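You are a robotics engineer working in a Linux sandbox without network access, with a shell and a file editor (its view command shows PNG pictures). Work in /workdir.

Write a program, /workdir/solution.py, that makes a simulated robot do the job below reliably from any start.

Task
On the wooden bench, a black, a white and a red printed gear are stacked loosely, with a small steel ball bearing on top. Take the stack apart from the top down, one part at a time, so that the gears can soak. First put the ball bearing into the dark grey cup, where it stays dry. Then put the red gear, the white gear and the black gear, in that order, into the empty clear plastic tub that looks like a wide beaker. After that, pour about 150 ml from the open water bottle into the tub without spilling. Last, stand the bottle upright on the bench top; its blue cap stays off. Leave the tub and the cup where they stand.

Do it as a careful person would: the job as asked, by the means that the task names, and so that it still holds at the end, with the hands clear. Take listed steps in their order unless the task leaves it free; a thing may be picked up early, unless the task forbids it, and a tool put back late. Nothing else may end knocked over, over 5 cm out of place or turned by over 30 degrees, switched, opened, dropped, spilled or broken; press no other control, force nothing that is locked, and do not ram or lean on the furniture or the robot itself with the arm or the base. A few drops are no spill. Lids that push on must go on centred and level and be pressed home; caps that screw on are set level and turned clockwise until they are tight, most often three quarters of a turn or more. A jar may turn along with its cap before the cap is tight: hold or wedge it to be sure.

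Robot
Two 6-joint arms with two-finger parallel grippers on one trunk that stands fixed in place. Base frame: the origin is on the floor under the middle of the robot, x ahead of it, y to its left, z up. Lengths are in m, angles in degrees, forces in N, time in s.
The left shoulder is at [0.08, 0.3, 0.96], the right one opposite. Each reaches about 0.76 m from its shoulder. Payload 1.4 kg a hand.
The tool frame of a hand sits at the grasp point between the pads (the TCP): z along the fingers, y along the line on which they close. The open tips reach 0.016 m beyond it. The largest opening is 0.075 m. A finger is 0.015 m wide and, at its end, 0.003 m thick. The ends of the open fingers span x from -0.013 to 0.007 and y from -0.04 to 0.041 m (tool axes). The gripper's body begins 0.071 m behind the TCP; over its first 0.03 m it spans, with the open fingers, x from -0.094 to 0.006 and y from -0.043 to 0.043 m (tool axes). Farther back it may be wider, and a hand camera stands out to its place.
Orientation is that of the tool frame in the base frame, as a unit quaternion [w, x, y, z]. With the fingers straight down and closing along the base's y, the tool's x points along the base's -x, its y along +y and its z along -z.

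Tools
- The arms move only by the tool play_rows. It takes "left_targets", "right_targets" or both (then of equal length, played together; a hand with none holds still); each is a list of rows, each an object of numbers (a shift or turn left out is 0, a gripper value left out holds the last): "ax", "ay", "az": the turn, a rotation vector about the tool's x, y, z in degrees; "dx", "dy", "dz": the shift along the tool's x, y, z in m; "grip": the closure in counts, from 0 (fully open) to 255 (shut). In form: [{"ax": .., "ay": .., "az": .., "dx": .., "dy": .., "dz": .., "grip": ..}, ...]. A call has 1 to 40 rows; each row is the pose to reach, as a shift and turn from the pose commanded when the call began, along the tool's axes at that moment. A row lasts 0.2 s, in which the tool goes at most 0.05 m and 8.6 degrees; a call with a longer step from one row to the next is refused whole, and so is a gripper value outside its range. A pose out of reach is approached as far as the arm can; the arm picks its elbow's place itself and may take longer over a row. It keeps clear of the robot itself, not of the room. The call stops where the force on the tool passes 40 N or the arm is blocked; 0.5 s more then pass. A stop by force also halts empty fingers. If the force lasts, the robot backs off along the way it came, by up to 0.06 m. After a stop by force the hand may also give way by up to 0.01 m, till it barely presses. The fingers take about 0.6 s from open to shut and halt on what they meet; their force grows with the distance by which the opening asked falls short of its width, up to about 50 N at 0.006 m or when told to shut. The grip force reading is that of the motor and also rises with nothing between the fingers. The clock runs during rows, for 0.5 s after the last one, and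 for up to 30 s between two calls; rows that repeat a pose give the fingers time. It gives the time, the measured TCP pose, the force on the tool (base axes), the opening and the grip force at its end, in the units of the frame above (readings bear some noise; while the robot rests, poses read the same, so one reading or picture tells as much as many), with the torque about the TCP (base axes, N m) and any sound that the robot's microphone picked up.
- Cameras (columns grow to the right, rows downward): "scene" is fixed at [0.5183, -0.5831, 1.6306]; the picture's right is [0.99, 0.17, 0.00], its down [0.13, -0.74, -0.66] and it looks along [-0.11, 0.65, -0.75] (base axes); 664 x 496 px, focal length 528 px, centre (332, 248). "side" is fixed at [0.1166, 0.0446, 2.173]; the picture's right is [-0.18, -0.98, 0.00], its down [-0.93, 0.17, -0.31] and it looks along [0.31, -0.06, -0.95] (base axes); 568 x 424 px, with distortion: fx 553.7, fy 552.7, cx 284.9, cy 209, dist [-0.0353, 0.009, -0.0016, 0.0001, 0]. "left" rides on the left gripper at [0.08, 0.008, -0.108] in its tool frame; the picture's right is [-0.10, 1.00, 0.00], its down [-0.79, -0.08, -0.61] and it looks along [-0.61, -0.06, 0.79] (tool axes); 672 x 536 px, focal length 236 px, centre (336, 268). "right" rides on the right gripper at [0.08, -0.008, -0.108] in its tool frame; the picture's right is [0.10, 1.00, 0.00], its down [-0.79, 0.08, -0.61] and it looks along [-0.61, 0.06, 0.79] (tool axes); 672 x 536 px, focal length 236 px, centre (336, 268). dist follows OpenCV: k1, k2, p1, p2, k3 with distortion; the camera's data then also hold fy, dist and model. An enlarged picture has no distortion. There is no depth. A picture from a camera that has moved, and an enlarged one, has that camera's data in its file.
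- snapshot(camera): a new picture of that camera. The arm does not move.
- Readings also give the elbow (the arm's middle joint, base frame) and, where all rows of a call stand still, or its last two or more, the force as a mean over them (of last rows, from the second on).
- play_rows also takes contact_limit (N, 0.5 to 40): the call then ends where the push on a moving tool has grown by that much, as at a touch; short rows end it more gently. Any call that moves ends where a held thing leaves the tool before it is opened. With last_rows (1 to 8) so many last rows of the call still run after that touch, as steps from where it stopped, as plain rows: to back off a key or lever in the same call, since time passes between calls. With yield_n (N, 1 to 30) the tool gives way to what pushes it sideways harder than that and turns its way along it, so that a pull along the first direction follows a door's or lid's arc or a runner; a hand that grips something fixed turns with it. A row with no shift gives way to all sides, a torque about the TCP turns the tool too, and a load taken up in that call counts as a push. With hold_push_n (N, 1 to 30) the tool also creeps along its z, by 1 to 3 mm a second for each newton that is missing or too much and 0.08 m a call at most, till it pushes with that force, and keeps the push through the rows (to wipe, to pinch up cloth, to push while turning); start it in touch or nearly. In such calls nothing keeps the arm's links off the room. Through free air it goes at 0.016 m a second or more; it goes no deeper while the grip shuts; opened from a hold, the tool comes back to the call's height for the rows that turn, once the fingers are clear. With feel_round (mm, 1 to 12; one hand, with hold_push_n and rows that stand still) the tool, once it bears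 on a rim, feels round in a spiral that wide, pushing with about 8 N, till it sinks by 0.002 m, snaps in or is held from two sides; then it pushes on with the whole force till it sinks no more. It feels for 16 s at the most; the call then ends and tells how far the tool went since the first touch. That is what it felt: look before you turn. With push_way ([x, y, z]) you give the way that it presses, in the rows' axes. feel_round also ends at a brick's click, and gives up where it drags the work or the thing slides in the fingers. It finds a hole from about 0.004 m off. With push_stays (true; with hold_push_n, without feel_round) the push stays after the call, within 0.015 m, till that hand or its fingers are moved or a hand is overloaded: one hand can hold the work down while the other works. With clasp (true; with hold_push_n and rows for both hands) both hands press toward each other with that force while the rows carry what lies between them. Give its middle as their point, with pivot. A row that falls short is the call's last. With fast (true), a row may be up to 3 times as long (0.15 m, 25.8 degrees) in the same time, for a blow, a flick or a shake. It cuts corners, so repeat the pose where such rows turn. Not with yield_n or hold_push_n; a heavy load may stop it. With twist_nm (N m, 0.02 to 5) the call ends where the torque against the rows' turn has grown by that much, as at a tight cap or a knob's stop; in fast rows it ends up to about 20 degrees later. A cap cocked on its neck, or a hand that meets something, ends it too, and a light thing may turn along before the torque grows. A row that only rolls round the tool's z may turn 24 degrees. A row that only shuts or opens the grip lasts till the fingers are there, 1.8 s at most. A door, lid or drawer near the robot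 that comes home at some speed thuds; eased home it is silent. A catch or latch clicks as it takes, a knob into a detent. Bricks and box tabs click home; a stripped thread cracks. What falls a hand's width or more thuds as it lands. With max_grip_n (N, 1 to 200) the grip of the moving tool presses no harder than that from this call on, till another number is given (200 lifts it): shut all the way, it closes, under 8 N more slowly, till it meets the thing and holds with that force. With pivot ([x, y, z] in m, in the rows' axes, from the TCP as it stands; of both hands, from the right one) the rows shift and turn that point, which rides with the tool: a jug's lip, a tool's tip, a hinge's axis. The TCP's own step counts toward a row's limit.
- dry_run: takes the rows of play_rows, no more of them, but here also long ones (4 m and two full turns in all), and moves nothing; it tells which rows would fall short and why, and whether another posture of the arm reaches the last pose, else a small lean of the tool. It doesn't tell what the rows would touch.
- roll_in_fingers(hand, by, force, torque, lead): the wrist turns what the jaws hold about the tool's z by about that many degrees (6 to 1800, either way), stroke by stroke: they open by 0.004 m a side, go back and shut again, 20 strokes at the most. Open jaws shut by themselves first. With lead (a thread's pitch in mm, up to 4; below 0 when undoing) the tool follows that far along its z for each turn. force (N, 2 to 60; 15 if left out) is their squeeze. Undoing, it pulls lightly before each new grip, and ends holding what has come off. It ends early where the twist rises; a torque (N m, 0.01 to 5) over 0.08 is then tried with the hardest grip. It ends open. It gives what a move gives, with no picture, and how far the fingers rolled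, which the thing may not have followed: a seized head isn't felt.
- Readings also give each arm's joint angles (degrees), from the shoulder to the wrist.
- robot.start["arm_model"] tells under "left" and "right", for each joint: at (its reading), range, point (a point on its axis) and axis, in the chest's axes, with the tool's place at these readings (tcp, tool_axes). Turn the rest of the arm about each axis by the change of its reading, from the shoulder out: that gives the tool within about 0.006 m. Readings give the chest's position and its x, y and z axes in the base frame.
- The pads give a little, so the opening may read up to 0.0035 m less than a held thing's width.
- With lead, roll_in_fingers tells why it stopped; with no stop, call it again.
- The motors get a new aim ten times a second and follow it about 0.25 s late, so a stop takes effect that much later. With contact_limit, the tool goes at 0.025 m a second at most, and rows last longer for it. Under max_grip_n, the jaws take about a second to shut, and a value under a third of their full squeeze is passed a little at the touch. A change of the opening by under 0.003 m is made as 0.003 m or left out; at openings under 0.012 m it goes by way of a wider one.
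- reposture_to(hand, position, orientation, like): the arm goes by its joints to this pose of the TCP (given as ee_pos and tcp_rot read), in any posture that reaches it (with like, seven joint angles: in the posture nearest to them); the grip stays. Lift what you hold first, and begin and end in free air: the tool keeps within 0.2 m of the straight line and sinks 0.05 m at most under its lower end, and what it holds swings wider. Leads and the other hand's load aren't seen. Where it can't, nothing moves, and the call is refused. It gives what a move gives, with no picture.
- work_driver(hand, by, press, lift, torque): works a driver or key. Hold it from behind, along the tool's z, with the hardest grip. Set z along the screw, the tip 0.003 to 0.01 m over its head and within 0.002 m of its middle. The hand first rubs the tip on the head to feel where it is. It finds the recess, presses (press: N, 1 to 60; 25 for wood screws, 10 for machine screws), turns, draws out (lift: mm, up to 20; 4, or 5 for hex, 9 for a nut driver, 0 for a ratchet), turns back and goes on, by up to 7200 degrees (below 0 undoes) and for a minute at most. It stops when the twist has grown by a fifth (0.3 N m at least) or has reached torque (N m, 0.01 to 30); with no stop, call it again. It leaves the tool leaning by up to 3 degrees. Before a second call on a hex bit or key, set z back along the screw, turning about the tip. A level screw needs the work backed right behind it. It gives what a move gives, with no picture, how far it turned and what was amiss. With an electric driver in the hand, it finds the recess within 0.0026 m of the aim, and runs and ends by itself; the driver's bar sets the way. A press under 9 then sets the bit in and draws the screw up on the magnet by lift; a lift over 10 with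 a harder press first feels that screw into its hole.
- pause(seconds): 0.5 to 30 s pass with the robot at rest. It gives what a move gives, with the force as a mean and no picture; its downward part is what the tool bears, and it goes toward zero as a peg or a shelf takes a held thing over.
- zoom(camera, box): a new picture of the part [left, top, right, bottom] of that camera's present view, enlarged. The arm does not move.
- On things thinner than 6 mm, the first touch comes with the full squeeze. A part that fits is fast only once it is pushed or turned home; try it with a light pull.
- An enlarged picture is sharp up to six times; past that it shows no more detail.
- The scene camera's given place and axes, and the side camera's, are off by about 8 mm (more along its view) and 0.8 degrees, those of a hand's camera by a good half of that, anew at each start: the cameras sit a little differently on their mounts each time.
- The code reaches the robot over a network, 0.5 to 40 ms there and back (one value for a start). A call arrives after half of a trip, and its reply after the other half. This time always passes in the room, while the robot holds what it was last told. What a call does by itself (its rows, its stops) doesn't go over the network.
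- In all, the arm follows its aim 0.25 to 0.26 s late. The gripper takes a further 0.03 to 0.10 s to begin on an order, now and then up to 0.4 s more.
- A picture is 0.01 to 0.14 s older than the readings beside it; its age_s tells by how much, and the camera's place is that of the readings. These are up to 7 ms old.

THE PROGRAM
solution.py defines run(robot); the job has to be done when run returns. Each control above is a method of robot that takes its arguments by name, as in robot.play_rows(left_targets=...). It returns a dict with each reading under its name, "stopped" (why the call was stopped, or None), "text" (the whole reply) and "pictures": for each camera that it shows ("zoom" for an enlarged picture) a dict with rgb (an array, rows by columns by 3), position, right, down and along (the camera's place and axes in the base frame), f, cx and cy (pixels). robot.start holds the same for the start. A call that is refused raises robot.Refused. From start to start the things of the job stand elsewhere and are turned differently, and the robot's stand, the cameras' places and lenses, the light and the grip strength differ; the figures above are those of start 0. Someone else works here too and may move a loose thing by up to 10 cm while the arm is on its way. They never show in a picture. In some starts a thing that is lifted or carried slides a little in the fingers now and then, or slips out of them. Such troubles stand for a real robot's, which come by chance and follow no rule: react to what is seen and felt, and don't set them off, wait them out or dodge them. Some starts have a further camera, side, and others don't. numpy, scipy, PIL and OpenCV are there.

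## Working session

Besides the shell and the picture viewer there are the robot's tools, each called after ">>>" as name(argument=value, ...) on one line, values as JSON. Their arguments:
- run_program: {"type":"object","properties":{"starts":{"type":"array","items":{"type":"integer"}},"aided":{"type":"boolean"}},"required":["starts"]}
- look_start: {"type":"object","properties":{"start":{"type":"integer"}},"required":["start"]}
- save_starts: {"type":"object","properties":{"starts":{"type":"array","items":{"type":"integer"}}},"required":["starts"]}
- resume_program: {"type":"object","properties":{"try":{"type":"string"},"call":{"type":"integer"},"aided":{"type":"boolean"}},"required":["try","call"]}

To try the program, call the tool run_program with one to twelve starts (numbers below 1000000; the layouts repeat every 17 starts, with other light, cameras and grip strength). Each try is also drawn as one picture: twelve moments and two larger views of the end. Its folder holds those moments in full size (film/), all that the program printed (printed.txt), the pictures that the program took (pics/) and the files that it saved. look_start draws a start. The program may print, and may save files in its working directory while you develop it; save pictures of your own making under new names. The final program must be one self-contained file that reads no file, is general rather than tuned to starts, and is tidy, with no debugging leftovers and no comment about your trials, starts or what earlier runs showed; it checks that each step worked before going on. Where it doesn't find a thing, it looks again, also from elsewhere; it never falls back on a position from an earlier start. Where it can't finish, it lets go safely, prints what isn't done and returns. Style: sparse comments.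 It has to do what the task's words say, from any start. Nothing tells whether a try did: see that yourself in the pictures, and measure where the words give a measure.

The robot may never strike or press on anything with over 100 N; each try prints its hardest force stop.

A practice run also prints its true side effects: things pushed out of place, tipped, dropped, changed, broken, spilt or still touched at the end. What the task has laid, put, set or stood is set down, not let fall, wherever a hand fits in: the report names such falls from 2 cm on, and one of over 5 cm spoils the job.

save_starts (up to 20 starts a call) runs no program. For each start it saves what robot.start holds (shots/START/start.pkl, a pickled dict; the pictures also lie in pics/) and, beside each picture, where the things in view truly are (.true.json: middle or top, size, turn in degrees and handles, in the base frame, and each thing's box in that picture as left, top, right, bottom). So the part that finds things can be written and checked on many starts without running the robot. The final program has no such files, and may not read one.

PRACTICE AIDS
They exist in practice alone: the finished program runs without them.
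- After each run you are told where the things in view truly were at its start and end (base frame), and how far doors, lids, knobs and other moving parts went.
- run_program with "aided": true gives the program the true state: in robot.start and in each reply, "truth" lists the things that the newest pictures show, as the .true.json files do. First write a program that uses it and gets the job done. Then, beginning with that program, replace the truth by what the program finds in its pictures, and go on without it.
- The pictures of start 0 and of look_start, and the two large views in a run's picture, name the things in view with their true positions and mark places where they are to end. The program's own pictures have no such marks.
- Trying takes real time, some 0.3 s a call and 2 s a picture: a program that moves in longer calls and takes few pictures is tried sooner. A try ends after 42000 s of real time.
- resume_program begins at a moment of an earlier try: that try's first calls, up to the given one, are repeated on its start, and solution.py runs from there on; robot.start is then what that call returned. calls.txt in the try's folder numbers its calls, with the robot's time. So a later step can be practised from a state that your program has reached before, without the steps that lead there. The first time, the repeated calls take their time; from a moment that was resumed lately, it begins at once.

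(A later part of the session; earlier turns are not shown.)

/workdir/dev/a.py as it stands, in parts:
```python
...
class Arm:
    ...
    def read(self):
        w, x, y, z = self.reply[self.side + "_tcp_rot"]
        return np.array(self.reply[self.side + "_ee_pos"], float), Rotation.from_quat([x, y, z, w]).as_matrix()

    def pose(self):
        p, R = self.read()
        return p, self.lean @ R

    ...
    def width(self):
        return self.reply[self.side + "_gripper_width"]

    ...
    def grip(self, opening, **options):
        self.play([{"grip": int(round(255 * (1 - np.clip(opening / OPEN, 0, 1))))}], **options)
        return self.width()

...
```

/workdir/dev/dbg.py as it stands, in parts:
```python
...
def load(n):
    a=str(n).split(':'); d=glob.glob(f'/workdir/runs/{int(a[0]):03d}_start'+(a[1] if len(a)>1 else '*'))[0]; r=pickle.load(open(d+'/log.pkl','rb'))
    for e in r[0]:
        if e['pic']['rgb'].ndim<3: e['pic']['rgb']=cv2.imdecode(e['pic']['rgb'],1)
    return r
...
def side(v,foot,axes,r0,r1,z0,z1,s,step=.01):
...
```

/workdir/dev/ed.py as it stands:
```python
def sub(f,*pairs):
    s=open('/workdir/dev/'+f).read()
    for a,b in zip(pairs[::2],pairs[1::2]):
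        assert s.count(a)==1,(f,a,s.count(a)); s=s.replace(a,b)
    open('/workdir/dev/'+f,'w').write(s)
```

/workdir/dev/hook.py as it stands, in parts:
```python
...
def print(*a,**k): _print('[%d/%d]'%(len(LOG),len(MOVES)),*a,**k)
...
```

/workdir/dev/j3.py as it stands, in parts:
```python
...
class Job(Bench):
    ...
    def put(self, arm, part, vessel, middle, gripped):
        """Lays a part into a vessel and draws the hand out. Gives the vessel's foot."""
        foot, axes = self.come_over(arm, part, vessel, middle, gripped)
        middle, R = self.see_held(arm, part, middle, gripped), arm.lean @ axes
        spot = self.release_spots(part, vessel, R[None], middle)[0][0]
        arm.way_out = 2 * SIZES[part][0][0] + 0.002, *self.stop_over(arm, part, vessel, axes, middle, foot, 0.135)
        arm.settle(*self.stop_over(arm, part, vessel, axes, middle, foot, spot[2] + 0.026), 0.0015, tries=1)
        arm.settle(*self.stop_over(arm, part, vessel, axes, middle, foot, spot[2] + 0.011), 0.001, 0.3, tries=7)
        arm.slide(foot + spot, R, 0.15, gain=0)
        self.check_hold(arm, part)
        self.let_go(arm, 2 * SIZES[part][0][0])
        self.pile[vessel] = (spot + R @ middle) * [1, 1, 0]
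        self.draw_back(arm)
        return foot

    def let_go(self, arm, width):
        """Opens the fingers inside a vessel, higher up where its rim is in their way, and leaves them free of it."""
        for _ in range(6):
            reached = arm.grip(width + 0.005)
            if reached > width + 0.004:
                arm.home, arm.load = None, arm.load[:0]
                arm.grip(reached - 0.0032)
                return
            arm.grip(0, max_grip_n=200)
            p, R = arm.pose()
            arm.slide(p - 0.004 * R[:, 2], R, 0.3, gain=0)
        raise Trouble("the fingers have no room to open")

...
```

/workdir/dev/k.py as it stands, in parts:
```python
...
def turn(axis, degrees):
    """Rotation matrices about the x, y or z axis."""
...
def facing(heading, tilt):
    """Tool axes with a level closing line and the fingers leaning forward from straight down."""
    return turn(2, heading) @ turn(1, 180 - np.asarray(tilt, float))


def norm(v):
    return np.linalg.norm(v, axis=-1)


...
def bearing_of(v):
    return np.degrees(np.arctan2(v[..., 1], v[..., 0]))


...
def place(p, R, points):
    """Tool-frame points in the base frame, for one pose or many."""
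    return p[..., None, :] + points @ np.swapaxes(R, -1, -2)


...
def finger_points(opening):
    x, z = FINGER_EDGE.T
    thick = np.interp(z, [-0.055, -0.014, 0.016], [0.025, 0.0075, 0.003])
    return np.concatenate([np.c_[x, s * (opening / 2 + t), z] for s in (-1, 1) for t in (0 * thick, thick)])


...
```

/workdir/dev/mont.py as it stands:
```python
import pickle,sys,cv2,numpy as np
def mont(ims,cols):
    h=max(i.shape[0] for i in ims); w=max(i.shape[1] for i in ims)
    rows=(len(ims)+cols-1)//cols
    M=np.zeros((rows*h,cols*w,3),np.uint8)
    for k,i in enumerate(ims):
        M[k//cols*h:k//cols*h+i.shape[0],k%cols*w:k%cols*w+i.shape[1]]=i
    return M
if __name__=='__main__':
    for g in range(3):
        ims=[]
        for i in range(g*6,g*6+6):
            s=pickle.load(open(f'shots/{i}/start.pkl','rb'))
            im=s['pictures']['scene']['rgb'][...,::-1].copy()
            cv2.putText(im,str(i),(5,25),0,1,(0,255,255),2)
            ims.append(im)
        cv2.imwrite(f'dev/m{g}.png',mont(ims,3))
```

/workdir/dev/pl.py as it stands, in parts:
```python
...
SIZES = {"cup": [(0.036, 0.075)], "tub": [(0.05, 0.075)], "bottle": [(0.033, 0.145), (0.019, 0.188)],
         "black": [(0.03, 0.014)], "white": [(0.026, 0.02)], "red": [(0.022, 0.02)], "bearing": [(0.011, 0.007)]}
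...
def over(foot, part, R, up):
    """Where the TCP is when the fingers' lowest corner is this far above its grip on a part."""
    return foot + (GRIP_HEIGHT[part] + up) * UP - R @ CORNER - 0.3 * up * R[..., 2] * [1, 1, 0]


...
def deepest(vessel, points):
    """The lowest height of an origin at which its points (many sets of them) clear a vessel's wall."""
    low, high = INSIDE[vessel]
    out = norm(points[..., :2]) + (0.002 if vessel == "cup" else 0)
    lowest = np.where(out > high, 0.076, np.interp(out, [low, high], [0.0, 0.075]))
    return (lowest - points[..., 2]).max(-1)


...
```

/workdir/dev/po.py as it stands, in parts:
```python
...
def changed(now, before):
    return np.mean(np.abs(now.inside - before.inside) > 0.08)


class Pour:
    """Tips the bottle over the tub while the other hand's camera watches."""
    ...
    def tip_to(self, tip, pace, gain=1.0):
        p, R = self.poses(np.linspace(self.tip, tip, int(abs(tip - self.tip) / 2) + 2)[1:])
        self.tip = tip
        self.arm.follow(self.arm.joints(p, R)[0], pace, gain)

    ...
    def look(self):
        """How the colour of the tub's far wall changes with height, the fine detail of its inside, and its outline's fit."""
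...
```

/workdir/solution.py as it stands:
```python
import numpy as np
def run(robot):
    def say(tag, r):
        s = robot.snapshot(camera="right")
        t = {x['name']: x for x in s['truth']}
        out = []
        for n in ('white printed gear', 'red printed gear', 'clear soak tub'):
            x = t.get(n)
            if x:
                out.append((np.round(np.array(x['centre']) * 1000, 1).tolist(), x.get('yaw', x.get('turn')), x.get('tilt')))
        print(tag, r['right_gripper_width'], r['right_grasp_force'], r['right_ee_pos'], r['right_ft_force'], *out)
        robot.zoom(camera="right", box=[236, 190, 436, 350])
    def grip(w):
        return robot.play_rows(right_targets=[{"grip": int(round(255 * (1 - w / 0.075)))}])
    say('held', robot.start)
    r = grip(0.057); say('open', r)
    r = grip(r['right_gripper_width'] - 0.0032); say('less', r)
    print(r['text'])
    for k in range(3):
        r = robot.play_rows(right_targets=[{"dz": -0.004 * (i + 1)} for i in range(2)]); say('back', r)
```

>>> resume_program(try="039_start266", call=146, aided=true)

```text
start 266: the program ran to its end; ended at 229 s after 17 calls; force stops 0; side effects: gear white is still touched; picture: runs/040_start266/film.png
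truly, at the start (base frame, m): ball bearing middle [0.49, 0.02, 0.907], turned -90.0 degrees; grey bead cup middle [0.443, 0.147, 0.888], turned 87.0 degrees; red printed gear middle [0.49, 0.02, 0.894], turned -90.0 degrees; clear soak tub middle [0.437, -0.21, 0.888], turned 78.0 degrees; white printed gear middle [0.49, 0.02, 0.874], turned -90.0 degrees; black printed gear middle [0.49, 0.02, 0.857], turned -90.0 degrees; distilled water bottle middle [0.521, -0.091, 0.944], turned -5.0 degrees; finishing bench top top [0.63, 0.16, 0.85], turned -90.0 degrees; lid middle [0.55, -0.33, 0.858], turned -90.0 degrees; support scrap middle [0.645, 0.173, 0.86], turned -97.0 degrees; sponge middle [0.68, 0.29, 0.866]; yellow scrap tray middle [0.675, 0.165, 0.87], turned 0.0 degrees; support scrap middle [0.675, 0.165, 0.86], turned -88.0 degrees; tools drawer middle [0.573, 0.41, 0.652], slid to 0.0 (shut 0.0, open 0.38); support scrap middle [0.705, 0.157, 0.86], turned -79.0 degrees; kitchen scale tare button middle [0.664, 0.525, 0.869], slid to -0.0 (shut 0.0, open 0.002)
truly, at the end (base frame, m): ball bearing middle [0.444, 0.146, 0.857], turned -98.0 degrees; grey bead cup middle [0.443, 0.145, 0.888], turned 87.0 degrees; red printed gear middle [0.451, -0.208, 0.864], turned -118.0 degrees; clear soak tub middle [0.441, -0.21, 0.888], turned 78.0 degrees; white printed gear middle [0.44, -0.211, 0.896], turned -116.0 degrees; black printed gear middle [0.49, 0.02, 0.857], turned -90.0 degrees; distilled water bottle middle [0.521, -0.091, 0.944], turned -5.0 degrees; finishing bench top top [0.63, 0.16, 0.85], turned -90.0 degrees; lid middle [0.55, -0.33, 0.858], turned -90.0 degrees; brass insert of the grey block middle [0.675, -0.13, 0.866], slid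 to 0.0 (shut 0.0, open 0.006); grey printed block middle [0.675, -0.13, 0.857], turned -90.0 degrees; sanding block middle [0.69, -0.24, 0.865], turned -5.0 degrees; grey printed cover plate middle [0.68, -0.345, 0.86], turned 0.0 degrees; brass insert of the green block middle [0.665, -0.05, 0.866], slid to 0.0 (shut 0.0, open 0.006); green printed block middle [0.665, -0.05, 0.857], turned -90.0 degrees; white filament offcut middle [0.635, -0.41, 0.851], turned -110.0 degrees
truly, parts that move: tools drawer slides from 0 (shut) to 380 (open) mm: 0 at the start, 0 to 0 on the way, 0 at the end; kitchen scale tare button slides from 0 (shut) to 2 (open) mm: -0 at the start, -0 to -0 on the way, -0 at the end; brass insert of the grey block slides from 0 (shut) to 6 (open) mm: 0 at the start, 0 to 0 on the way, 0 at the end; brass insert of the green block slides from 0 (shut) to 6 (open) mm: 0 at the start, 0 to 0 on the way, 0 at the end; brass insert of the white block slides from 0 (shut) to 6 (open) mm: 0 at the start, 0 to 0 on the way, 0 at the end
held 0.0508 17.2 [0.4506, -0.2077, 0.9021] [0.0, 0.3, 1.1] ([452.0, -208.0, 888.0], -116.0, 2) ([450.0, -208.0, 864.0], -119.0, 0) ([439.0, -210.0, 888.0], 77.0, 0)
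open 0.0561 0.0 [0.4517, -0.207, 0.902] [-1.5, -0.4, 1.9] ([453.0, -208.0, 884.0], -116.0, 0) ([451.0, -208.0, 864.0], -118.0, 0) ([441.0, -210.0, 888.0], 78.0, 0)
less 0.0517 1.2 [0.4517, -0.2069, 0.902] [-1.5, -0.7, 1.1] ([453.0, -208.0, 884.0], -116.0, 0) ([451.0, -208.0, 864.0], -118.0, 0) ([441.0, -210.0, 888.0], 78.0, 0)
clock: 226.0
left_ee_pos: [0.2795, 0.3996, 1.0016]
left_tcp_rot: [0.172, -0.086, 0.981, 0.016]
left_ft_force: [0.9, -0.2, -0.1]
left_mean force: [0.28, 0.06, -0.02]
left_ft_torque: [0.01, 0.01, 0.02]
left_gripper_width: 0.024
left_grasp_force: 0.0
left_joint angles: [-25.3, -15.2, 0.0, 112.6, 63.3, 85.0, -14.4]
left_elbow: [0.0161, 0.279, 1.2151]
right_ee_pos: [0.4517, -0.2069, 0.902]
right_tcp_rot: [0.282, -0.05, 0.958, 0.022]
right_ft_force: [-1.5, -0.7, 1.1]
right_mean force: [-2.03, -0.59, 0.95]
right_ft_torque: [0.01, 0.01, -0.02]
right_gripper_width: 0.0517
right_grasp_force: 1.2
right_joint angles: [14.1, 11.8, 0.0, 113.0, 22.5, 93.7, 7.1]
right_elbow: [0.132, -0.282, 1.2179]
right joints allow a turn about the tool's z of: [110.0, -130.0]
chest position: [0.0, -0.0002, 0.9601]
chest axes: [[1.0, 0.0, 0.0], [0.0, 1.0, 0.0], [0.0, 0.0, 1.0]]
back 0.0517 1.2 [0.45, -0.208, 0.9028] [6.8, 2.1, -0.5] ([452.0, -208.0, 884.0], -116.0, 0) ([451.0, -208.0, 864.0], -118.0, 0) ([441.0, -210.0, 888.0], 78.0, 0)
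back 0.0517 0.7 [0.4429, -0.2092, 0.9075] [2.3, 0.3, -1.4] ([444.0, -210.0, 889.0], -116.0, 1) ([451.0, -208.0, 864.0], -118.0, 0) ([441.0, -210.0, 888.0], 78.0, 0)
back 0.0517 1.2 [0.4389, -0.2096, 0.915] [2.0, 0.7, -0.5] ([440.0, -211.0, 896.0], -116.0, 1) ([451.0, -208.0, 864.0], -118.0, 0) ([441.0, -210.0, 888.0], 78.0, 0)
```

```bash
cd /workdir/dev; ./mk.sh; cat hook.py dbg.py mv.py mk.sh; cat nopour.py meas.py
```

```text
# ---- dev hook
import pickle, traceback, sys, time
np.set_printoptions(precision=1, suppress=True, linewidth=200)
NAMES={'bearing':'ball bearing','red':'red printed gear','white':'white printed gear','black':'black printed gear','cup':'grey bead cup','tub':'clear soak tub','bottle':'distilled water bottle','cap':'lid'}
LOG=[];MOVES=[];TRUE={};TAG=[''];LAST=[None];NOTE=[];STATE={}
def slim(r): return {k:v for k,v in r.items() if k not in('pictures','truth')}
def true_foot(n):
    t=TRUE[NAMES[n]]; return np.r_[t['centre'][:2],t['foot_top_z'][0]]
def where():
    f=sys._getframe(2); out=[]; name=''
    while f:
        if f.f_code.co_name in('find','survey','take','come_over','put','take_bottle','set_down','line_up','aim','fill','park','find_fingers','recover','hunt','see_pile','see_held','dev_release','astray','dev_false','dev_spill','dev_level','gauge','slid'): out.append(f.f_code.co_name)
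        name=name or (f.f_code.co_name not in('run','_run') and (f.f_locals.get('name') or f.f_locals.get('part'))) or ''
        f=f.f_back
    return (out[0] if out else '')+' '+(name if isinstance(name,str) else '')
def flush():
    v=LAST[0]; LAST[0]=None
    if v is not None: e=LOG[-1]; e['pic']=dict(e['pic'],position=v.eye,right=v.axes[0],down=v.axes[1],along=v.axes[2])
class Spy:
    def __init__(s,r):
        s.r=r; s.start=r.start; s.Refused=r.Refused; s.last=r.start; s.note(r.start)
    def note(s,r):
        for t in r.get('truth') or []: TRUE[t['name']]=t
    def __getattr__(s,name):
        f=getattr(s.r,name)
        def call(**kw):
            r=f(**kw); s.note(r)
            if name in('zoom','snapshot'):
                pic=r['pictures']['zoom' if name=='zoom' else kw['camera']]
                flush(); pic=dict(pic); w=where(); pic['rgb']=cv2.imencode('.png',pic['rgb'])[1] if w.startswith(('fill','gauge')) else cv2.imencode('.jpg',pic['rgb'],[cv2.IMWRITE_JPEG_QUALITY,98,cv2.IMWRITE_JPEG_SAMPLING_FACTOR,cv2.IMWRITE_JPEG_SAMPLING_FACTOR_444])[1]
                LOG.append(dict(tag=w,wall=time.time(),cam=kw['camera'],pic=pic,T=dict(TRUE),read=slim(s.last),clock=r.get('clock'),call=len(MOVES)+len(LOG)))
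            else:
                s.last=r; MOVES.append((name,kw,slim(r),where()))
            return r
        return call
_zoom_on=zoom_on
def zoom_on(*a):
    v=_zoom_on(*a); LOG[-1]['view']=(v.eye,v.axes); LAST[0]=v; return v
_locate=locate
def locate(view,shape,foot,*a,**k):
    r=_locate(view,shape,foot,*a,**k); n=[k for k,v in SHAPES.items() if v is shape][0]
    LOG[-1].setdefault('fits',[]).append((n,foot,*r)); return r
_look=Pour.look
def look(self):
    r=_look(self); STATE.setdefault('fill',[]).append((len(LOG)-1,self.tip,self.poured,r.fit)); STATE['pour']=dict(seen=self.seen,gap=self.gap,way=self.way); return r
Pour.look=look
_gauge=Pour.gauge
def gauge(self,dry):
    r=_gauge(self,dry); print('gauge: dry fit %.2f top %.1f est %.0f read %.0f'%(dry.fit,self.tip+10,self.poured,r)); return r
Pour.gauge=gauge
_print=print
def print(*a,**k): _print('[%d/%d]'%(len(LOG),len(MOVES)),*a,**k)
_run=run
def run(robot):
    t0=time.process_time()
    try: _run(Spy(robot))
    except Exception: print(traceback.format_exc()[-1500:])
    finally:
        flush()
        pickle.dump((LOG,MOVES,STATE),open('log.pkl','wb')); print('cpu %.0f clock %.0f'%(time.process_time()-t0,MOVES[-1][2]['clock']))
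import sys,glob,pickle,time,json
sys.path.insert(0,'/workdir/dev')
from mont import mont
def load(n):
    a=str(n).split(':'); d=glob.glob(f'/workdir/runs/{int(a[0]):03d}_start'+(a[1] if len(a)>1 else '*'))[0]; r=pickle.load(open(d+'/log.pkl','rb'))
    for e in r[0]:
        if e['pic']['rgb'].ndim<3: e['pic']['rgb']=cv2.imdecode(e['pic']['rgb'],1)
    return r
def draw(view,shape,foot,axes,im=None,col=(0,255,0)):
    if im is None: im=view.rgb[...,::-1].copy()
    to=(view.eye-foot)@axes; eye=np.array([norm(to[:2]),0,to[2]]); R=axes@turn(2,bearing_of(to))
    for pts,*_ in shape.build(eye):
        for u,v in view.pixel(place(foot,R,pts)): cv2.circle(im,(int((u-.5)*16),int((v-.5)*16)),14,col,-1,cv2.LINE_AA,4)
    return im
def leanof(axes): return np.degrees([-axes[1,2],axes[0,2]])
def truefoot(e,n):
    t=e['T'][n]; return np.r_[t['centre'][:2],t['foot_top_z'][0]]
def dims(v,build,mid,foot,axes,p0,sp=.001,widths=(.002,.001,.0005,.00025),n=150):
    def sc(X,w): return np.array([Shape(lambda e:build(e,*r[5:]),mid,0,0).rate(v,(foot+mid*axes[:,2]+r[:3])[None],(axes@turn(0,r[3])@turn(1,r[4]))[None],w)[0] for r in X])
    y,s=climb(sc,np.r_[np.zeros(5),p0],[.001]*3+[.4,.4]+[sp]*len(p0),widths,n,7)
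    A=axes@turn(0,y[3])@turn(1,y[4]); return foot+mid*axes[:,2]+y[:3]-mid*A[:,2],A,y[5:],s
def side(v,foot,axes,r0,r1,z0,z1,s,step=.01):
    to=(v.eye-foot)@axes; R=axes@turn(2,bearing_of(to))
    r,z=np.meshgrid(np.arange(r0,r1,1/s),np.arange(z1,z0,-1/s))
    c=np.abs(r)/norm(to[:2]); P=np.stack([np.abs(r)*c,r*np.sqrt(1-c*c),z],-1)@R.T+foot
    uv=(v.pixel(P)-.5).astype(np.float32); im=cv2.remap(v.rgb[...,::-1],uv,None,cv2.INTER_CUBIC); ov=im.copy()
    for t in np.arange(-.2,.2,step):
        x=int(round((t-r0)*s));y=int(round((z1-t)*s)); cv2.line(ov,(x,0),(x,3000),(0,255,0));cv2.line(ov,(0,y),(3000,y),(0,255,0))
    im=cv2.addWeighted(im,.8,ov,.2,0)
    for t in np.arange(-.2,.2,step):
        x=int(round((t-r0)*s));y=int(round((z1-t)*s)); cv2.putText(im,'%d'%round(t*1000),(x+1,10),0,.35,(0,255,255)); cv2.putText(im,'%d'%round(t*1000),(1,y-1),0,.35,(0,255,255))
    return im
def show(ims,cols,f='/workdir/dev/a.png',sc=1):
    M=mont(ims,cols)
    if sc!=1: M=cv2.resize(M,None,fx=sc,fy=sc,interpolation=cv2.INTER_AREA)
    cv2.imwrite(f,M)
import sys,pickle,glob,numpy as np
exec(open('/workdir/dev/k.py').read()); exec(open('/workdir/dev/dbg.py').read())
np.set_printoptions(precision=3,suppress=True,linewidth=220)
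L,M=load(sys.argv[1])[:2]; a,b=(int(sys.argv[2]),int(sys.argv[3])) if len(sys.argv)>2 else (0,999)
for i,(name,kw,r,tag) in enumerate(M):
    if not a<=i<b: continue
    h='left' if 'left_targets' in kw else 'right'; rows=kw.get(h+'_targets',[])
    t=r['text'].split('\n')[0][:230] if len(sys.argv)>4 else ''
    print(i,tag,h[0],len(rows),'t%.0f'%r['clock'],np.array(r[h+'_ee_pos']),np.array(r[h+'_joint angles']).round(0),np.array(r[h+'_ft_force']).round(0),r[h+'_gripper_width'],r['stopped'] or '',t)
#!/bin/sh
# mk.sh [extra dev files...]  -> solution.py
cd /workdir/dev; cat k.py v0.py s.py a.py pl.py j2.py po.py j3.py "$@" > ../solution.py; python3 -m py_compile ../solution.py

def fill(self):
    self.tip_to(68, 0.5, 0.25); print('dry fit %.2f'%self.look().fit)
Pour.fill=fill


# ---- dev measures
_water,_check=Job.water,Job.check_bottle
def dev_spill(self):
    if not hasattr(self,'spill_at'): self.spill_at=self.at['tub'].copy()
    self.scene.look(self.spill_at+.02*UP,.14)
def dev_level(self):
    arm=self.arms[1]; b=self.at['bottle']
    self.watch(arm,b+.1*UP,60,bearing_of(b-shoulder('right')))
    arm.measure(SHAPES['bottle'],b+arm.offset,.04,.03,3.5,(1,1),.1); self.park(arm)
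def water(self):
    dev_spill(self); _water(self)
def check(self):
    _check(self); dev_spill(self)
Job.water,Job.check_bottle=water,check
```

```bash
cd /workdir/dev; cat > t63.py <<'EOF'
import pickle,glob,sys,numpy as np
for d in sorted(glob.glob('/workdir/runs/03[0126]_*/log.pkl')+glob.glob('/workdir/runs/02[79]_*/log.pkl')):
    M=pickle.load(open(d,'rb'))[1]; out=[]; i=0
    while i<len(M):
        name,kw,r,tag=M[i]
        h='left' if 'left_targets' in kw else 'right'; rows=kw.get(h+'_targets',[])
        if tag.startswith('put') and len(rows)==1 and 'grip' in rows[0] and 'bearing' not in tag:
            s='%s%s %.1f'%(h[0].upper(),tag[4],M[i-1][2][h+'_gripper_width']*1000)
            while M[i][3]==tag:
                rows=M[i][1].get(h+'_targets',[]); r=M[i][2]
                if rows and 'grip' in rows[0]: s+=' >%.1f=%.1f(%.0f)'%(75*(1-rows[0]['grip']/255),r[h+'_gripper_width']*1000,r[h+'_grasp_force'])
                i+=1
            out.append(s)
        else: i+=1
    print(d.split('/')[3][-3:],' | '.join(out))
EOF
python t63.py
```

```text
200 Lr 42.4 >49.1=49.3(0) >46.2=46.4(0) | Lw 51.0 >57.1=56.9(0) >53.8=52.9(0) | Lb 59.0 >65.0=65.1(0) >61.8=61.9(0)
201 
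202 Rr 41.8 >49.1=48.7(0) >45.6=45.8(0) | Rw 49.9 >57.1=57.1(0) >53.8=53.9(0) | Rb 58.6 >65.0=64.7(0) >61.5=61.5(0)
203 Rr 41.5 >49.1=48.6(0) >45.3=45.6(0) | Rw 49.3 >57.1=57.3(0) >54.1=54.3(0) | Rb 58.3 >65.0=64.6(0) >61.5=61.6(0)
204 Rr 43.0 >49.1=49.0(0) >45.9=45.0(0) | Rw 51.0 >57.1=57.0(0) >53.8=53.0(0) | Rb 59.0 >65.0=65.0(0) >61.8=62.0(0)
205 Lr 43.0 >49.1=49.0(0) >45.9=46.0(0) | Lw 51.0 >57.1=57.0(0) >53.8=54.0(0) | Lb 58.7 >65.0=64.8(0) >61.5=61.7(0)
206 Rr 43.0 >49.1=49.0(0) >45.9=44.7(0) | Rw 51.0 >57.1=57.0(0) >53.8=54.0(0) | Rb 59.0 >65.0=65.0(0) >61.8=61.0(0)
207 Lr 42.7 >49.1=47.0(0) >0.0=0.0(39) >49.1=46.7(0) >0.0=0.0(39) >49.1=46.2(0) >0.0=0.0(37) >49.1=46.1(0) >0.0=0.0(39) >49.1=48.6(0) >45.3=43.7(0) | Lw 50.7 >57.1=56.6(0) >53.5=53.8(0) | Lb 57.9 >65.0=65.0(0) >61.8=62.1(0)
208 Rr 42.7 >49.1=48.6(0) >45.3=45.6(0) | Rw 50.5 >57.1=56.7(0) >53.5=52.7(0) | Rb 59.1 >65.0=65.1(0) >61.8=62.1(0)
217 Lr 43.0 >49.1=49.0(0) >45.9=46.0(0) | Lw 51.0 >57.1=57.0(0) >53.8=53.0(0) | Lb 59.0 >65.0=65.0(0) >61.8=62.0(0)
229 Rr 43.0 >49.1=49.0(0) >45.9=46.1(0) | Rw 51.0 >57.1=57.0(0) >53.8=53.9(0) | Rb 59.0 >65.0=65.1(0) >61.8=62.1(0)
230 Rr 42.2 >49.1=47.7(0) >0.0=0.0(44) >49.1=47.4(0) >0.0=0.0(43) >49.1=48.6(0) >45.3=45.8(0) | Rw 50.6 >57.1=54.4(0) >0.0=50.6(55) >57.1=54.7(0) >0.0=50.6(56) >57.1=57.3(0) >54.1=52.5(0) | Rb 57.6 >65.0=65.6(0) >62.4=62.4(0)
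231 Rr 42.8 >49.1=49.0(0) >45.9=45.9(0) | Rw 49.6 >57.1=54.1(0) >0.0=49.6(57) >57.1=54.1(0) >0.0=49.3(57) >57.1=54.4(0) >0.0=49.0(57) >57.1=54.7(0) >0.0=49.0(57) >57.1=55.8(0) >0.0=49.0(56) >57.1=56.4(0) >53.2=53.7(0) | Rb 58.8 >65.0=62.9(0) >0.0=0.0(44) >65.0=64.6(0) >61.5=61.5(0)
218 Rr 42.9 >49.1=49.0(0) >45.9=46.0(0) | Rw 49.4 >57.1=57.4(0) >54.1=54.3(0) | Rb 57.8 >65.0=65.0(0) >61.8=61.9(0)
219 Rr 41.6 >49.1=48.6(0) >45.3=45.6(0) | Rw 50.8 >57.1=56.7(0) >53.5=53.7(0) | Rb 58.6 >65.0=64.5(0) >61.2=61.6(0)
220 Rr 42.8 >49.1=48.6(0) >45.3=45.6(0) | Rw 50.7 >57.1=57.5(0) >54.4=54.4(0) | Rb 58.5 >65.0=65.3(0) >62.1=62.6(0)
221 Rr 42.9 >49.1=44.6(0) >0.0=0.0(36) >49.1=49.7(0) >46.5=46.7(0) | Rw 51.0 >57.1=57.0(0) >53.8=54.0(0) | Rb 59.1 >65.0=63.2(0) >0.0=59.1(50) >65.0=65.1(0) >61.8=62.1(0)
222 Lr 42.9 >49.1=49.0(0) >45.9=46.0(0) | Lw 50.9 >57.1=57.0(0) >53.8=54.0(0) | Lb 58.5 >65.0=64.6(0) >61.5=61.6(0)
223 Rr 42.9 >49.1=48.2(0) >45.0=44.2(0) | Rw 50.9 >57.1=56.9(0) >53.8=53.9(0) | Rb 59.0 >65.0=65.0(0) >61.8=62.0(0)
224 Lr 42.9 >49.1=43.3(0) >0.0=42.4(50) >49.1=46.0(0) >0.0=0.0(40) >49.1=45.9(0) >0.0=0.0(39) >49.1=47.9(0) >0.0=0.0(39) >49.1=49.5(0) >46.2=46.5(0) | Lw 50.7 >57.1=55.9(0) >0.0=50.1(51) >57.1=56.3(0) >53.2=52.4(0) | Lb 58.7 >65.0=64.6(0) >61.5=61.6(0)
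225 Lr 42.9 >49.1=48.9(0) >45.6=45.9(0) | Rw 51.0 >57.1=57.0(0) >53.8=54.0(0) | Lb 59.1 >65.0=65.1(0) >61.8=61.8(0)
226 Rr 42.9 >49.1=42.9(0) >0.0=42.1(48) >49.1=49.1(0) >45.9=46.0(0) | Rw 51.0 >57.1=56.9(0) >53.8=53.8(0) | Rb 59.0 >65.0=65.0(0) >61.8=61.9(0)
227 Lr 42.9 >49.1=48.7(0) >45.6=45.8(0) | Lw 50.8 >57.1=56.8(0) >53.5=53.6(0) | Lb 58.6 >65.0=64.4(0) >61.2=61.2(0)
228 Rr 42.5 >49.1=49.6(0) >46.5=45.0(0) | Rw 49.3 >57.1=57.0(0) >53.8=53.9(0) | Rb 58.3 >65.0=65.4(0) >62.1=62.3(0)
232 Rr 42.5 >49.1=42.9(0) >0.0=42.5(48) >49.1=49.9(0) >46.8=46.8(0) | Rw 51.1 >57.1=56.9(0) >53.8=53.8(0) | Rb 58.9 >65.0=64.7(0) >61.5=62.0(0)
233 Lr 41.6 >49.1=46.3(0) >0.0=0.0(39) >49.1=49.6(0) >46.5=46.6(0) | Lw 49.5 >57.1=57.5(0) >54.4=54.5(0) | Lb 57.2 >65.0=65.2(0) >62.1=62.1(0)
234 Lr 43.0 >49.1=49.0(0) >45.9=46.0(0) | Lw 51.0 >57.1=57.0(0) >53.8=53.7(0) | Lb 59.0 >65.0=65.0(0) >61.8=62.0(0)
235 Rr 42.9 >49.1=49.0(0) >45.9=46.0(0) | Rw 49.4 >57.1=57.0(0) >53.8=54.0(0) | Rb 57.8 >65.0=64.6(0) >61.5=61.6(0)
236 Rr 42.2 >49.1=48.8(0) >45.6=45.8(0) | Rw 50.6 >57.1=56.6(0) >53.5=53.6(0) | Rb 58.8 >65.0=64.8(0) >61.5=61.8(0)
237 Rr 42.9 >49.1=49.0(0) >45.9=45.8(0) | Rw 50.5 >57.1=56.8(0) >53.5=53.6(0) | Rb 58.3 >65.0=65.3(0) >62.1=62.3(0)
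238 Rr 43.2 >49.1=43.5(0) >0.0=42.8(49) >49.1=49.0(0) >45.9=46.1(0) | Rw 51.0 >57.1=56.3(0) >53.2=52.4(0) | Rb 58.0 >65.0=64.9(0) >61.8=61.9(0)
239 Lr 42.9 >49.1=49.1(0) >45.9=46.0(0) | Lw 49.5 >57.1=56.3(0) >53.2=53.2(0) | Lb 57.2 >65.0=65.1(0) >61.8=62.0(0)
240 Rr 42.5 >49.1=48.4(0) >45.3=44.5(0) | Rw 51.1 >57.1=56.9(0) >53.8=53.8(0) | Rb 58.9 >65.0=64.7(0) >61.5=62.0(0)
241 Lr 43.0 >49.1=48.3(0) >45.0=44.2(0) | Lw 50.3 >57.1=57.3(0) >54.1=53.2(0) | Lb 58.0 >65.0=65.0(0) >61.8=61.7(0)
242 Rr 42.2 >49.1=49.0(0) >45.9=46.0(0) | Rw 50.9 >57.1=57.0(0) >53.8=54.0(0) | Rb 58.9 >65.0=65.0(0) >61.8=61.9(0)
248 Rr 42.2 >49.1=49.2(0) >45.9=46.1(0) | Rw 50.4 >57.1=56.2(0) >52.9=51.6(0) | Rb 58.8 >65.0=64.8(0) >61.5=61.9(0)
249 Rr 42.8 >49.1=43.0(0) >0.0=42.8(49) >49.1=48.8(0) >45.6=45.7(0) | Rw 50.9 >57.1=56.5(0) >53.2=52.6(0) | Rb 59.0 >65.0=65.0(0) >61.8=61.9(0)
250 Lr 41.6 >49.1=47.3(0) >0.0=14.8(56) >49.1=48.1(0) >45.0=45.2(0) | Lw 49.4 >57.1=57.4(0) >54.1=54.3(0) | Lb 57.4 >65.0=65.4(0) >62.1=62.3(0)
251 Lr 43.0 >49.1=49.0(0) >45.9=46.0(0) | Lw 51.2 >57.1=57.1(0) >53.8=54.1(0) | Lb 58.9 >65.0=65.0(0) >61.8=61.9(0)
252 Rr 43.1 >49.1=49.1(0) >45.9=46.2(0) | Rw 50.6 >57.1=57.4(0) >54.1=54.6(0) | Rb 57.4 >65.0=64.5(0) >61.2=61.6(0)
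253 Rr 42.9 >49.1=48.3(0) >45.0=45.4(0) | Rw 50.5 >57.1=57.5(0) >54.4=54.5(0) | Rb 58.6 >65.0=65.3(0) >62.1=62.4(0)
254 Rr 42.4 >49.1=49.3(0) >46.2=44.9(0) | Rw 49.5 >57.1=57.3(0) >54.1=54.3(0) | Rb 58.2 >65.0=64.7(0) >61.5=61.7(0)
255 Rr 43.1 >49.1=43.3(0) >0.0=43.0(50) >49.1=45.9(0) >0.0=0.0(35) >49.1=49.5(0) >46.2=46.5(0) | Rw 51.2 >57.1=57.1(0) >53.8=54.1(0) | Rb 59.1 >65.0=65.8(0) >62.6=62.8(0)
256 Lr 42.8 >49.1=49.0(0) >45.9=45.9(0) | Lw 51.2 >57.1=54.9(0) >0.0=50.8(56) >57.1=56.4(0) >53.2=54.2(0) | Lb 58.6 >65.0=64.5(0) >61.2=61.7(0)
257 Rr 43.1 >49.1=48.7(0) >45.6=44.8(0) | Rw 51.0 >57.1=57.1(0) >53.8=54.0(0) | Rb 59.1 >65.0=64.7(0) >61.5=60.8(0)
```

```bash
cd /workdir/dev; cat > fp.py <<'EOF'
# fp.py run start... : frames of the fill from a run's own pics (no hook needed)
import sys,glob,json,cv2,numpy as np
from mont import mont
def frames(run,s):
    d=glob.glob(f'/workdir/runs/{int(run):03d}_start{s}')[0]
    fs=sorted(glob.glob(d+'/pics/*_zoom.json')); J=[json.load(open(f)) for f in fs]
    key=[(tuple(np.round(j['position'],3)),round(j['f'])) for j in J]
    best=max(set(key),key=key.count) if False else None
    runs=[];i=0
    while i<len(key):
        k=i
        while k<len(key) and key[k]==key[i]: k+=1
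        runs.append((k-i,i,k)); i=k
    n,a,b=max(runs)
    return [f[:-5]+'.png' for f in fs[a:b]]
if __name__=='__main__':
    ims=[]; cols=int(sys.argv[2])
    for s in sys.argv[3:]:
        s,*r=s.split(':'); F=frames(sys.argv[1],s); a=int(r[0]) if r else 0
        idx=list(range(a,len(F)))[:cols-1]+[len(F)-1] if r else np.linspace(0,len(F)-1,cols).round().astype(int)
        for i in idx:
            im=cv2.imread(F[i])[::-1,::-1]; im=np.clip(255*(im/255.)**.75,0,255).astype(np.uint8)[60:500,130:540]
            im=cv2.resize(im,None,fx=1600/cols/410,fy=1600/cols/410,interpolation=cv2.INTER_AREA); cv2.putText(im,'%s %d/%d'%(s,i,len(F)),(3,14),0,.45,(0,255,255),1); ims.append(im)
    cv2.imwrite('a.png',mont(ims,cols))
EOF
python fp.py 39 10 258 259 260 261 262 263 264 265 267
```

```text
(no output)
```

View /workdir/dev/a.png

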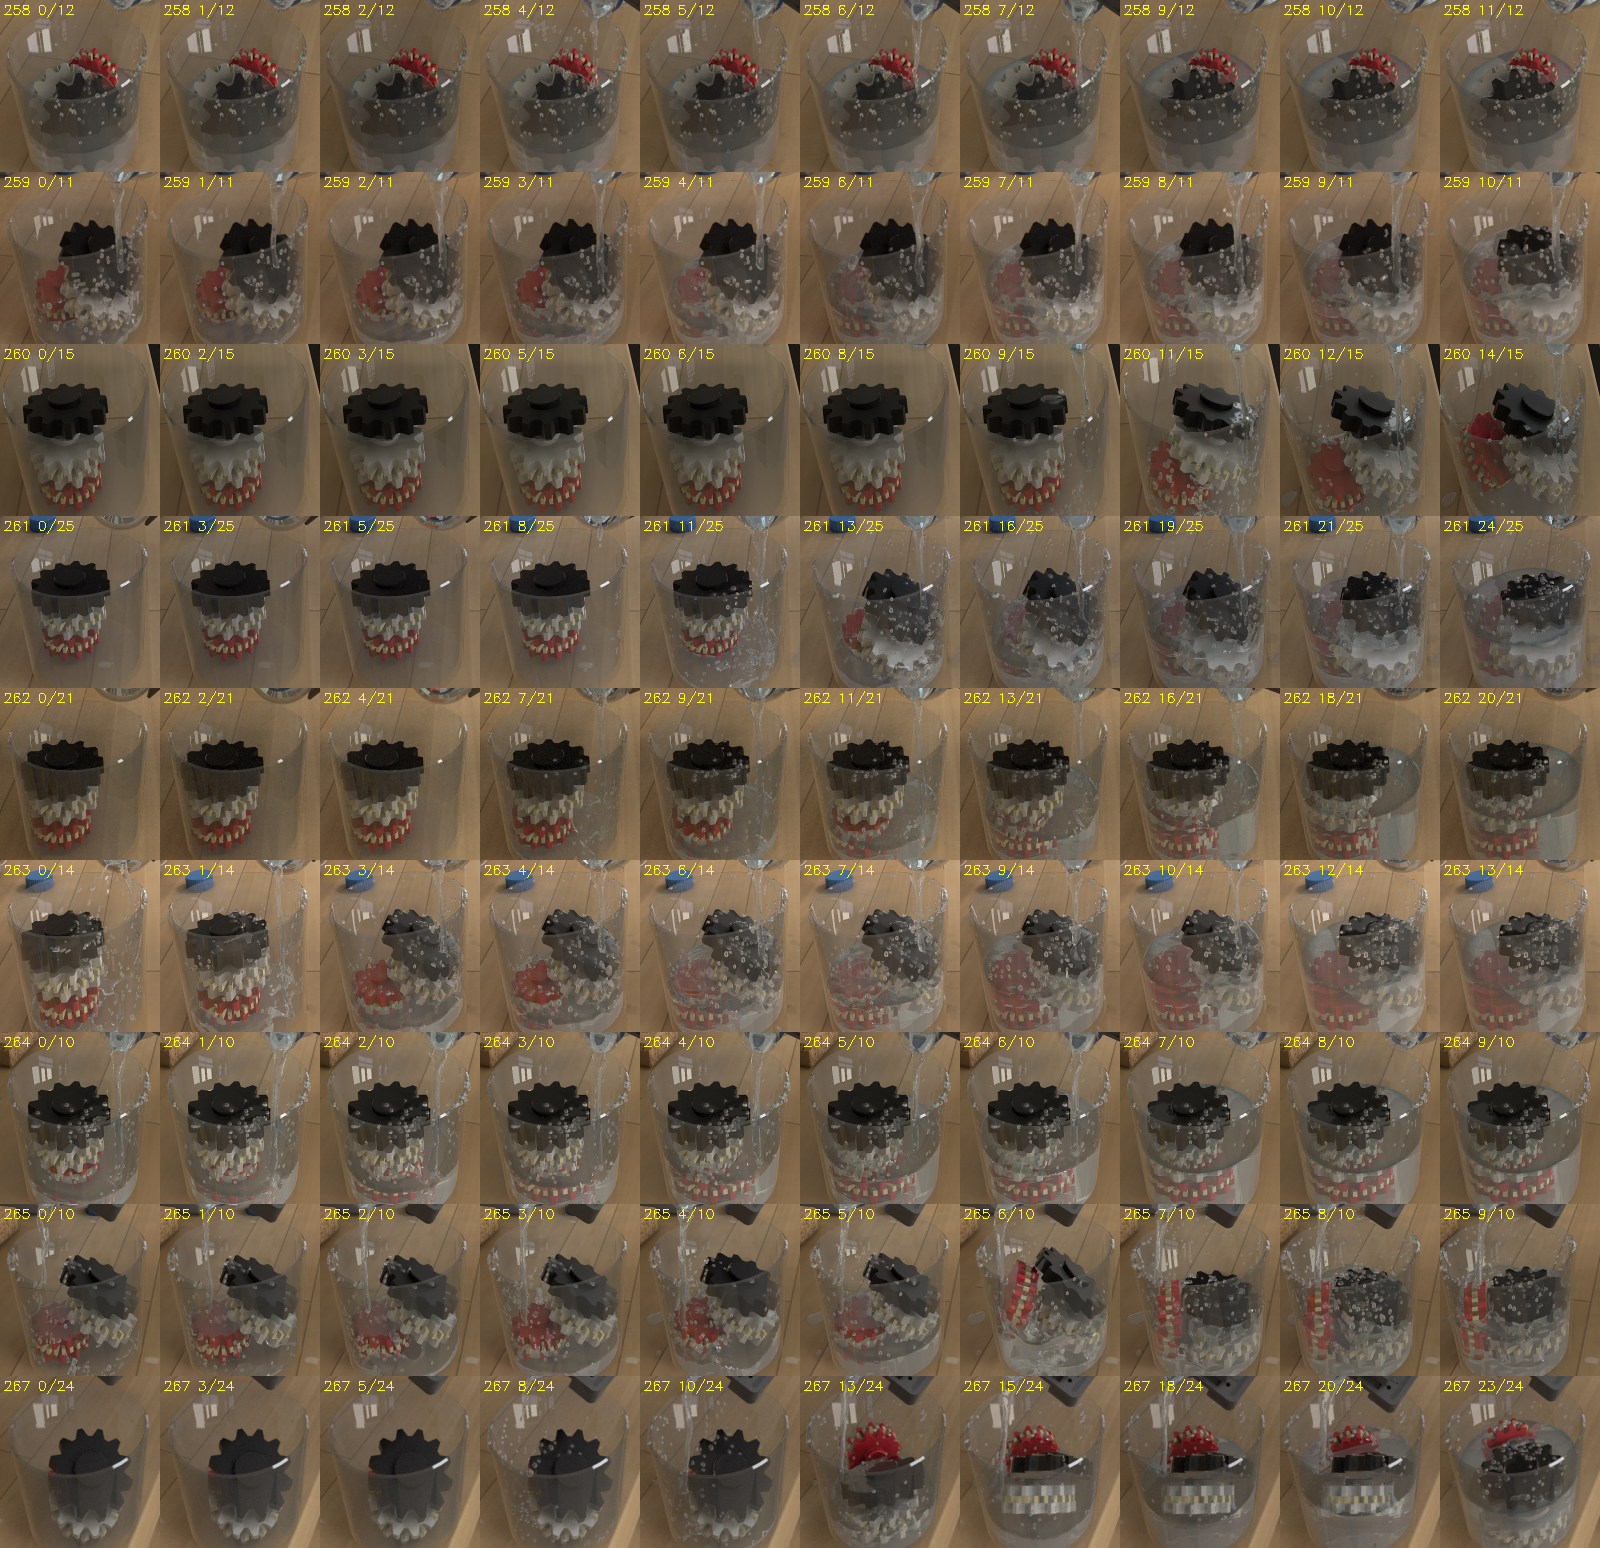

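```bash
cd /workdir/dev; for f in j2 j3 po pl a; do cp $f.py ${f}_g.py; done; cat relook.py t19.py ed.py; cat > t64.py <<'EOF'
exec(open('/workdir/solution.py').read())
np.set_printoptions(precision=1,suppress=True,linewidth=200)
for part,rest in (('red',.004),('white',.024),('black',.044)):
    r,h=SIZES[part][0]
    for extra in (.003,.005):
      for c in (.005,.009,.013):
        out=[]
        for tilt in (25,30,35,38,42,46,50):
            R=facing(0,tilt)[None]; middle=((h/2*UP-over(np.zeros(3),part,R,0))[:,None]@R)[:,0]
            spots=np.array([c,0,rest+h/2])-(R@middle[...,None])[...,0]
            out.append(1000*(deepest('tub',place(spots*[1,1,0],R,finger_points(2*r+extra)))-spots[:,2])[0])
        print(part,extra,c,np.array(out))
EOF
python t64.py
```

```text
_let_go=Job.let_go
def let_go(self,arm,width):
    dev_release(self,arm,width)
def dev_release(self,arm,width):
    p,R=arm.pose(); arm.look(p-.01*UP,.06); n=list(self.done)[-1]; v=self.done[n]; F=turn(2,bearing_of(R[:,2]))
    if TRUE and v=='tub':
        true=np.array(TRUE[NAMES[n]]['centre'])-true_foot(v); bel=p+R@self.middle-self.foot
        lag=(p-tool_pose(arm.side,arm.goal)[0])@F
        print(n,'true',true@F*1000,'-bel',(true-bel)@F*1000,'lag',lag*1000,'tilt %.0f'%np.degrees(np.arccos(-R[2,2])),'gh %.1f'%(1000*((R@(CORNER-self.middle))[2]+SIZES[n][0][1]/2)))
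    k=len(MOVES); _let_go(self,arm,width); arm.look(p-.01*UP,.06)
    if len(MOVES)-k>2: print('retries',[m[2][arm.side+'_gripper_width'] for m in MOVES[k:]])
Job.let_go=let_go
import sys
exec(open('/workdir/solution.py').read().split('# ---- dev hook')[0]); exec(open('/workdir/dev/dbg.py').read())
np.set_printoptions(precision=0,suppress=True,linewidth=200)
N={'bearing':'ball bearing','red':'red printed gear','white':'white printed gear','black':'black printed gear','tub':'clear soak tub','bottle':'distilled water bottle'}
def ht(r,h):
    w,x,y,z=r[h+'_tcp_rot']; R=Rotation.from_quat([x,y,z,w]).as_matrix(); return '%s h%.0f t%.0f'%(h[0],bearing_of(R[:,1])-90,np.degrees(np.arccos(-R[2,2])))
for run in sys.argv[1:]:
    L,M=load(run)[:2]; print(run)
    for n in('red','white','black'):
        tk=[e for e in L if e['tag']=='take '+n]; pu=[i for i,e in enumerate(L) if e['tag']=='put '+n]
        if not pu: continue
        h=tk[-1]['cam']; e=L[pu[-1]]; mv=[m for m in M if m[3]=='put '+n][-1][2]
        aft=[x for x in L[pu[-1]+1:] if x['tag']=='find tub'][0]['T']
        c=np.r_[e['T'][N['tub']]['centre'][:2],.85]
        f=lambda T,n:f"{(np.array(T[N[n]]['centre'])-c)*1000}{T[N[n]].get('tilt','')}"
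        print(' ',n,'grasp',ht(tk[-1]['read'],h),'rel',ht(mv,h),'over',f(e['T'],n),'move',(np.array(mv[h+'_ee_pos'])-e['read'][h+'_ee_pos'])*1000,'after',*[f(aft,k) for k in('red','white','black')[:1+('red','white','black').index(n)]],'tub',(np.array(aft[N['tub']]['centre'])-e['T'][N['tub']]['centre'])*1000)
def sub(f,*pairs):
    s=open('/workdir/dev/'+f).read()
    for a,b in zip(pairs[::2],pairs[1::2]):
        assert s.count(a)==1,(f,a,s.count(a)); s=s.replace(a,b)
    open('/workdir/dev/'+f,'w').write(s)
red 0.003 0.005 [ 9.2 16.9 21.9 25.9 28.1 32.5 34.9]
red 0.003 0.009 [12.7 11.7 19.4 22.4 25.9 30.5 33. ]
red 0.003 0.013 [20.5 11.7 14.5 21.2 23.6 28.4 31.1]
red 0.005 0.005 [12.8 17.7 21.9 25.9 30.3 32.5 36.9]
red 0.005 0.009 [14.7 16.9 19.4 23.5 28.1 30.5 34.9]
red 0.005 0.013 [21.7 11.7 19.4 21.2 25.9 28.4 33. ]
white 0.003 0.005 [-2.6  2.1  6.8  8.3 12.5 14.6 18.8]
white 0.003 0.009 [ 0.5 -0.5  4.4  5.9 10.3 12.5 16.9]
white 0.003 0.013 [ 8.6 -1.2  1.9  4.   8.1 10.7 14.9]
white 0.005 0.005 [ 0.1  3.3  6.8 10.6 12.5 16.7 18.8]
white 0.005 0.009 [ 3.1  2.1  4.4  8.3 10.3 14.6 16.9]
white 0.005 0.013 [12.2  2.7  4.4  5.9  8.1 12.5 14.9]
black 0.003 0.005 [-9.4 -6.2 -1.8 -0.5  1.6  5.3  7.2]
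black 0.003 0.009 [-1.3 -8.8 -4.2 -2.9  1.3  3.2  5.3]
black 0.003 0.013 [ 6.5  1.2 -6.7 -2.9 -1.   1.1  5.3]
black 0.005 0.005 [-7.8 -3.6 -1.8  1.8  3.5  5.3  9.1]
black 0.005 0.009 [ 2.6 -6.2 -3.6 -0.5  1.3  3.9  7.2]
black 0.005 0.013 [10.4  5.1 -4.2 -2.9 -1.   3.2  5.3]
```

```bash
cd /workdir/dev; cat > e.py <<'EOF'
from ed import sub
sub('j3.py','''        for _ in range(6):
            reached = arm.grip(width + 0.005)
            if reached > width + 0.004:
                arm.home, arm.load = None, arm.load[:0]
                arm.grip(reached - 0.0032)
                return
''','''        for _ in range(6):
            if arm.grip(width + 0.005) > width + 0.004:
                return
''',
'''        self.let_go(arm, 2 * SIZES[part][0][0])
        self.pile[vessel] = (spot + R @ middle) * [1, 1, 0]
        self.draw_back(arm)
''','''        self.let_go(arm, 2 * SIZES[part][0][0])
        arm.home, arm.load = None, arm.load[:0]
        self.pile[vessel] = (spot + R @ middle) * [1, 1, 0]
        self.draw_back(arm)
''')
EOF
PYTHONPATH=. python e.py
cat > trace.py <<'EOF'


# ---- dev trace (aided)
import time as _t
GN={'t':'clear soak tub','r':'red printed gear','w':'white printed gear','b':'black printed gear'}
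def tr(robot):
    r=robot.dry_run(left_targets=[{'dx':0.}]); T={x['name']:x for x in r.get('truth') or []}
    return {k:(np.array(T[n]['centre'])*1000,T[n].get('tilt'),T[n].get('yaw',T[n].get('turn'))) for k,n in GN.items() if n in T}
ORG={}
def fmt(S):
    if 't' in S: ORG.setdefault('t',S['t'][0]*[1,1,0]+[0,0,850])
    out=''
    for k,(c,tilt,yaw) in S.items():
        d=(c-ORG['t'] if k=='t' or 't' not in S else c-S['t'][0]*[1,1,0]-[0,0,850])@ORG.get('F',np.eye(3))
        if norm(d[:2])<60: out+=' %s%.0f,%.0f,%.0f'%(k,*d)+('/%.0f'%tilt if tilt else '')
    return out
_let_go,_draw_back=Job.let_go,Job.draw_back
def let_go(self,arm,width):
    if width<.03: return _let_go(self,arm,width)
    p,R=arm.pose(); ORG.setdefault('F',turn(2,bearing_of(R[:,2]))); arm.look(p,.1); a=fmt(tr(self.robot)); _let_go(self,arm,width)
    print('%s%.0f t%.0f'%(arm.side[0],width*1000,np.degrees(np.arccos(-R[2,2]))),a,'| %.1f'%(arm.width()*1000),fmt(tr(self.robot)),end=' |'); ORG['out']=1
def draw_back(self,arm):
    _draw_back(self,arm)
    if ORG.pop('out',0): print(fmt(tr(self.robot)))
Job.let_go,Job.draw_back=let_go,draw_back
def stream(self,onset):
    looks=2*[self.look()]; last=''; n=0
    while self.tip<100 and n<4:
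        self.tip_to(self.tip+1.2,1.0,.25); looks.append(self.look())
        n+=n>0 or changed(looks[-1],looks[-2])>.02
        for k in range(8 if n else 1):
            s=fmt(tr(self.arm.robot))
            if s!=last: print('%.0f.%d'%(self.tip,k),s)
            last=s; _t.sleep(.05)
    self.poured=150
Pour.stream=stream
Pour.gauge=lambda self,dry:150
EOF
./mk.sh trace.py
```

```text
(no output)
```

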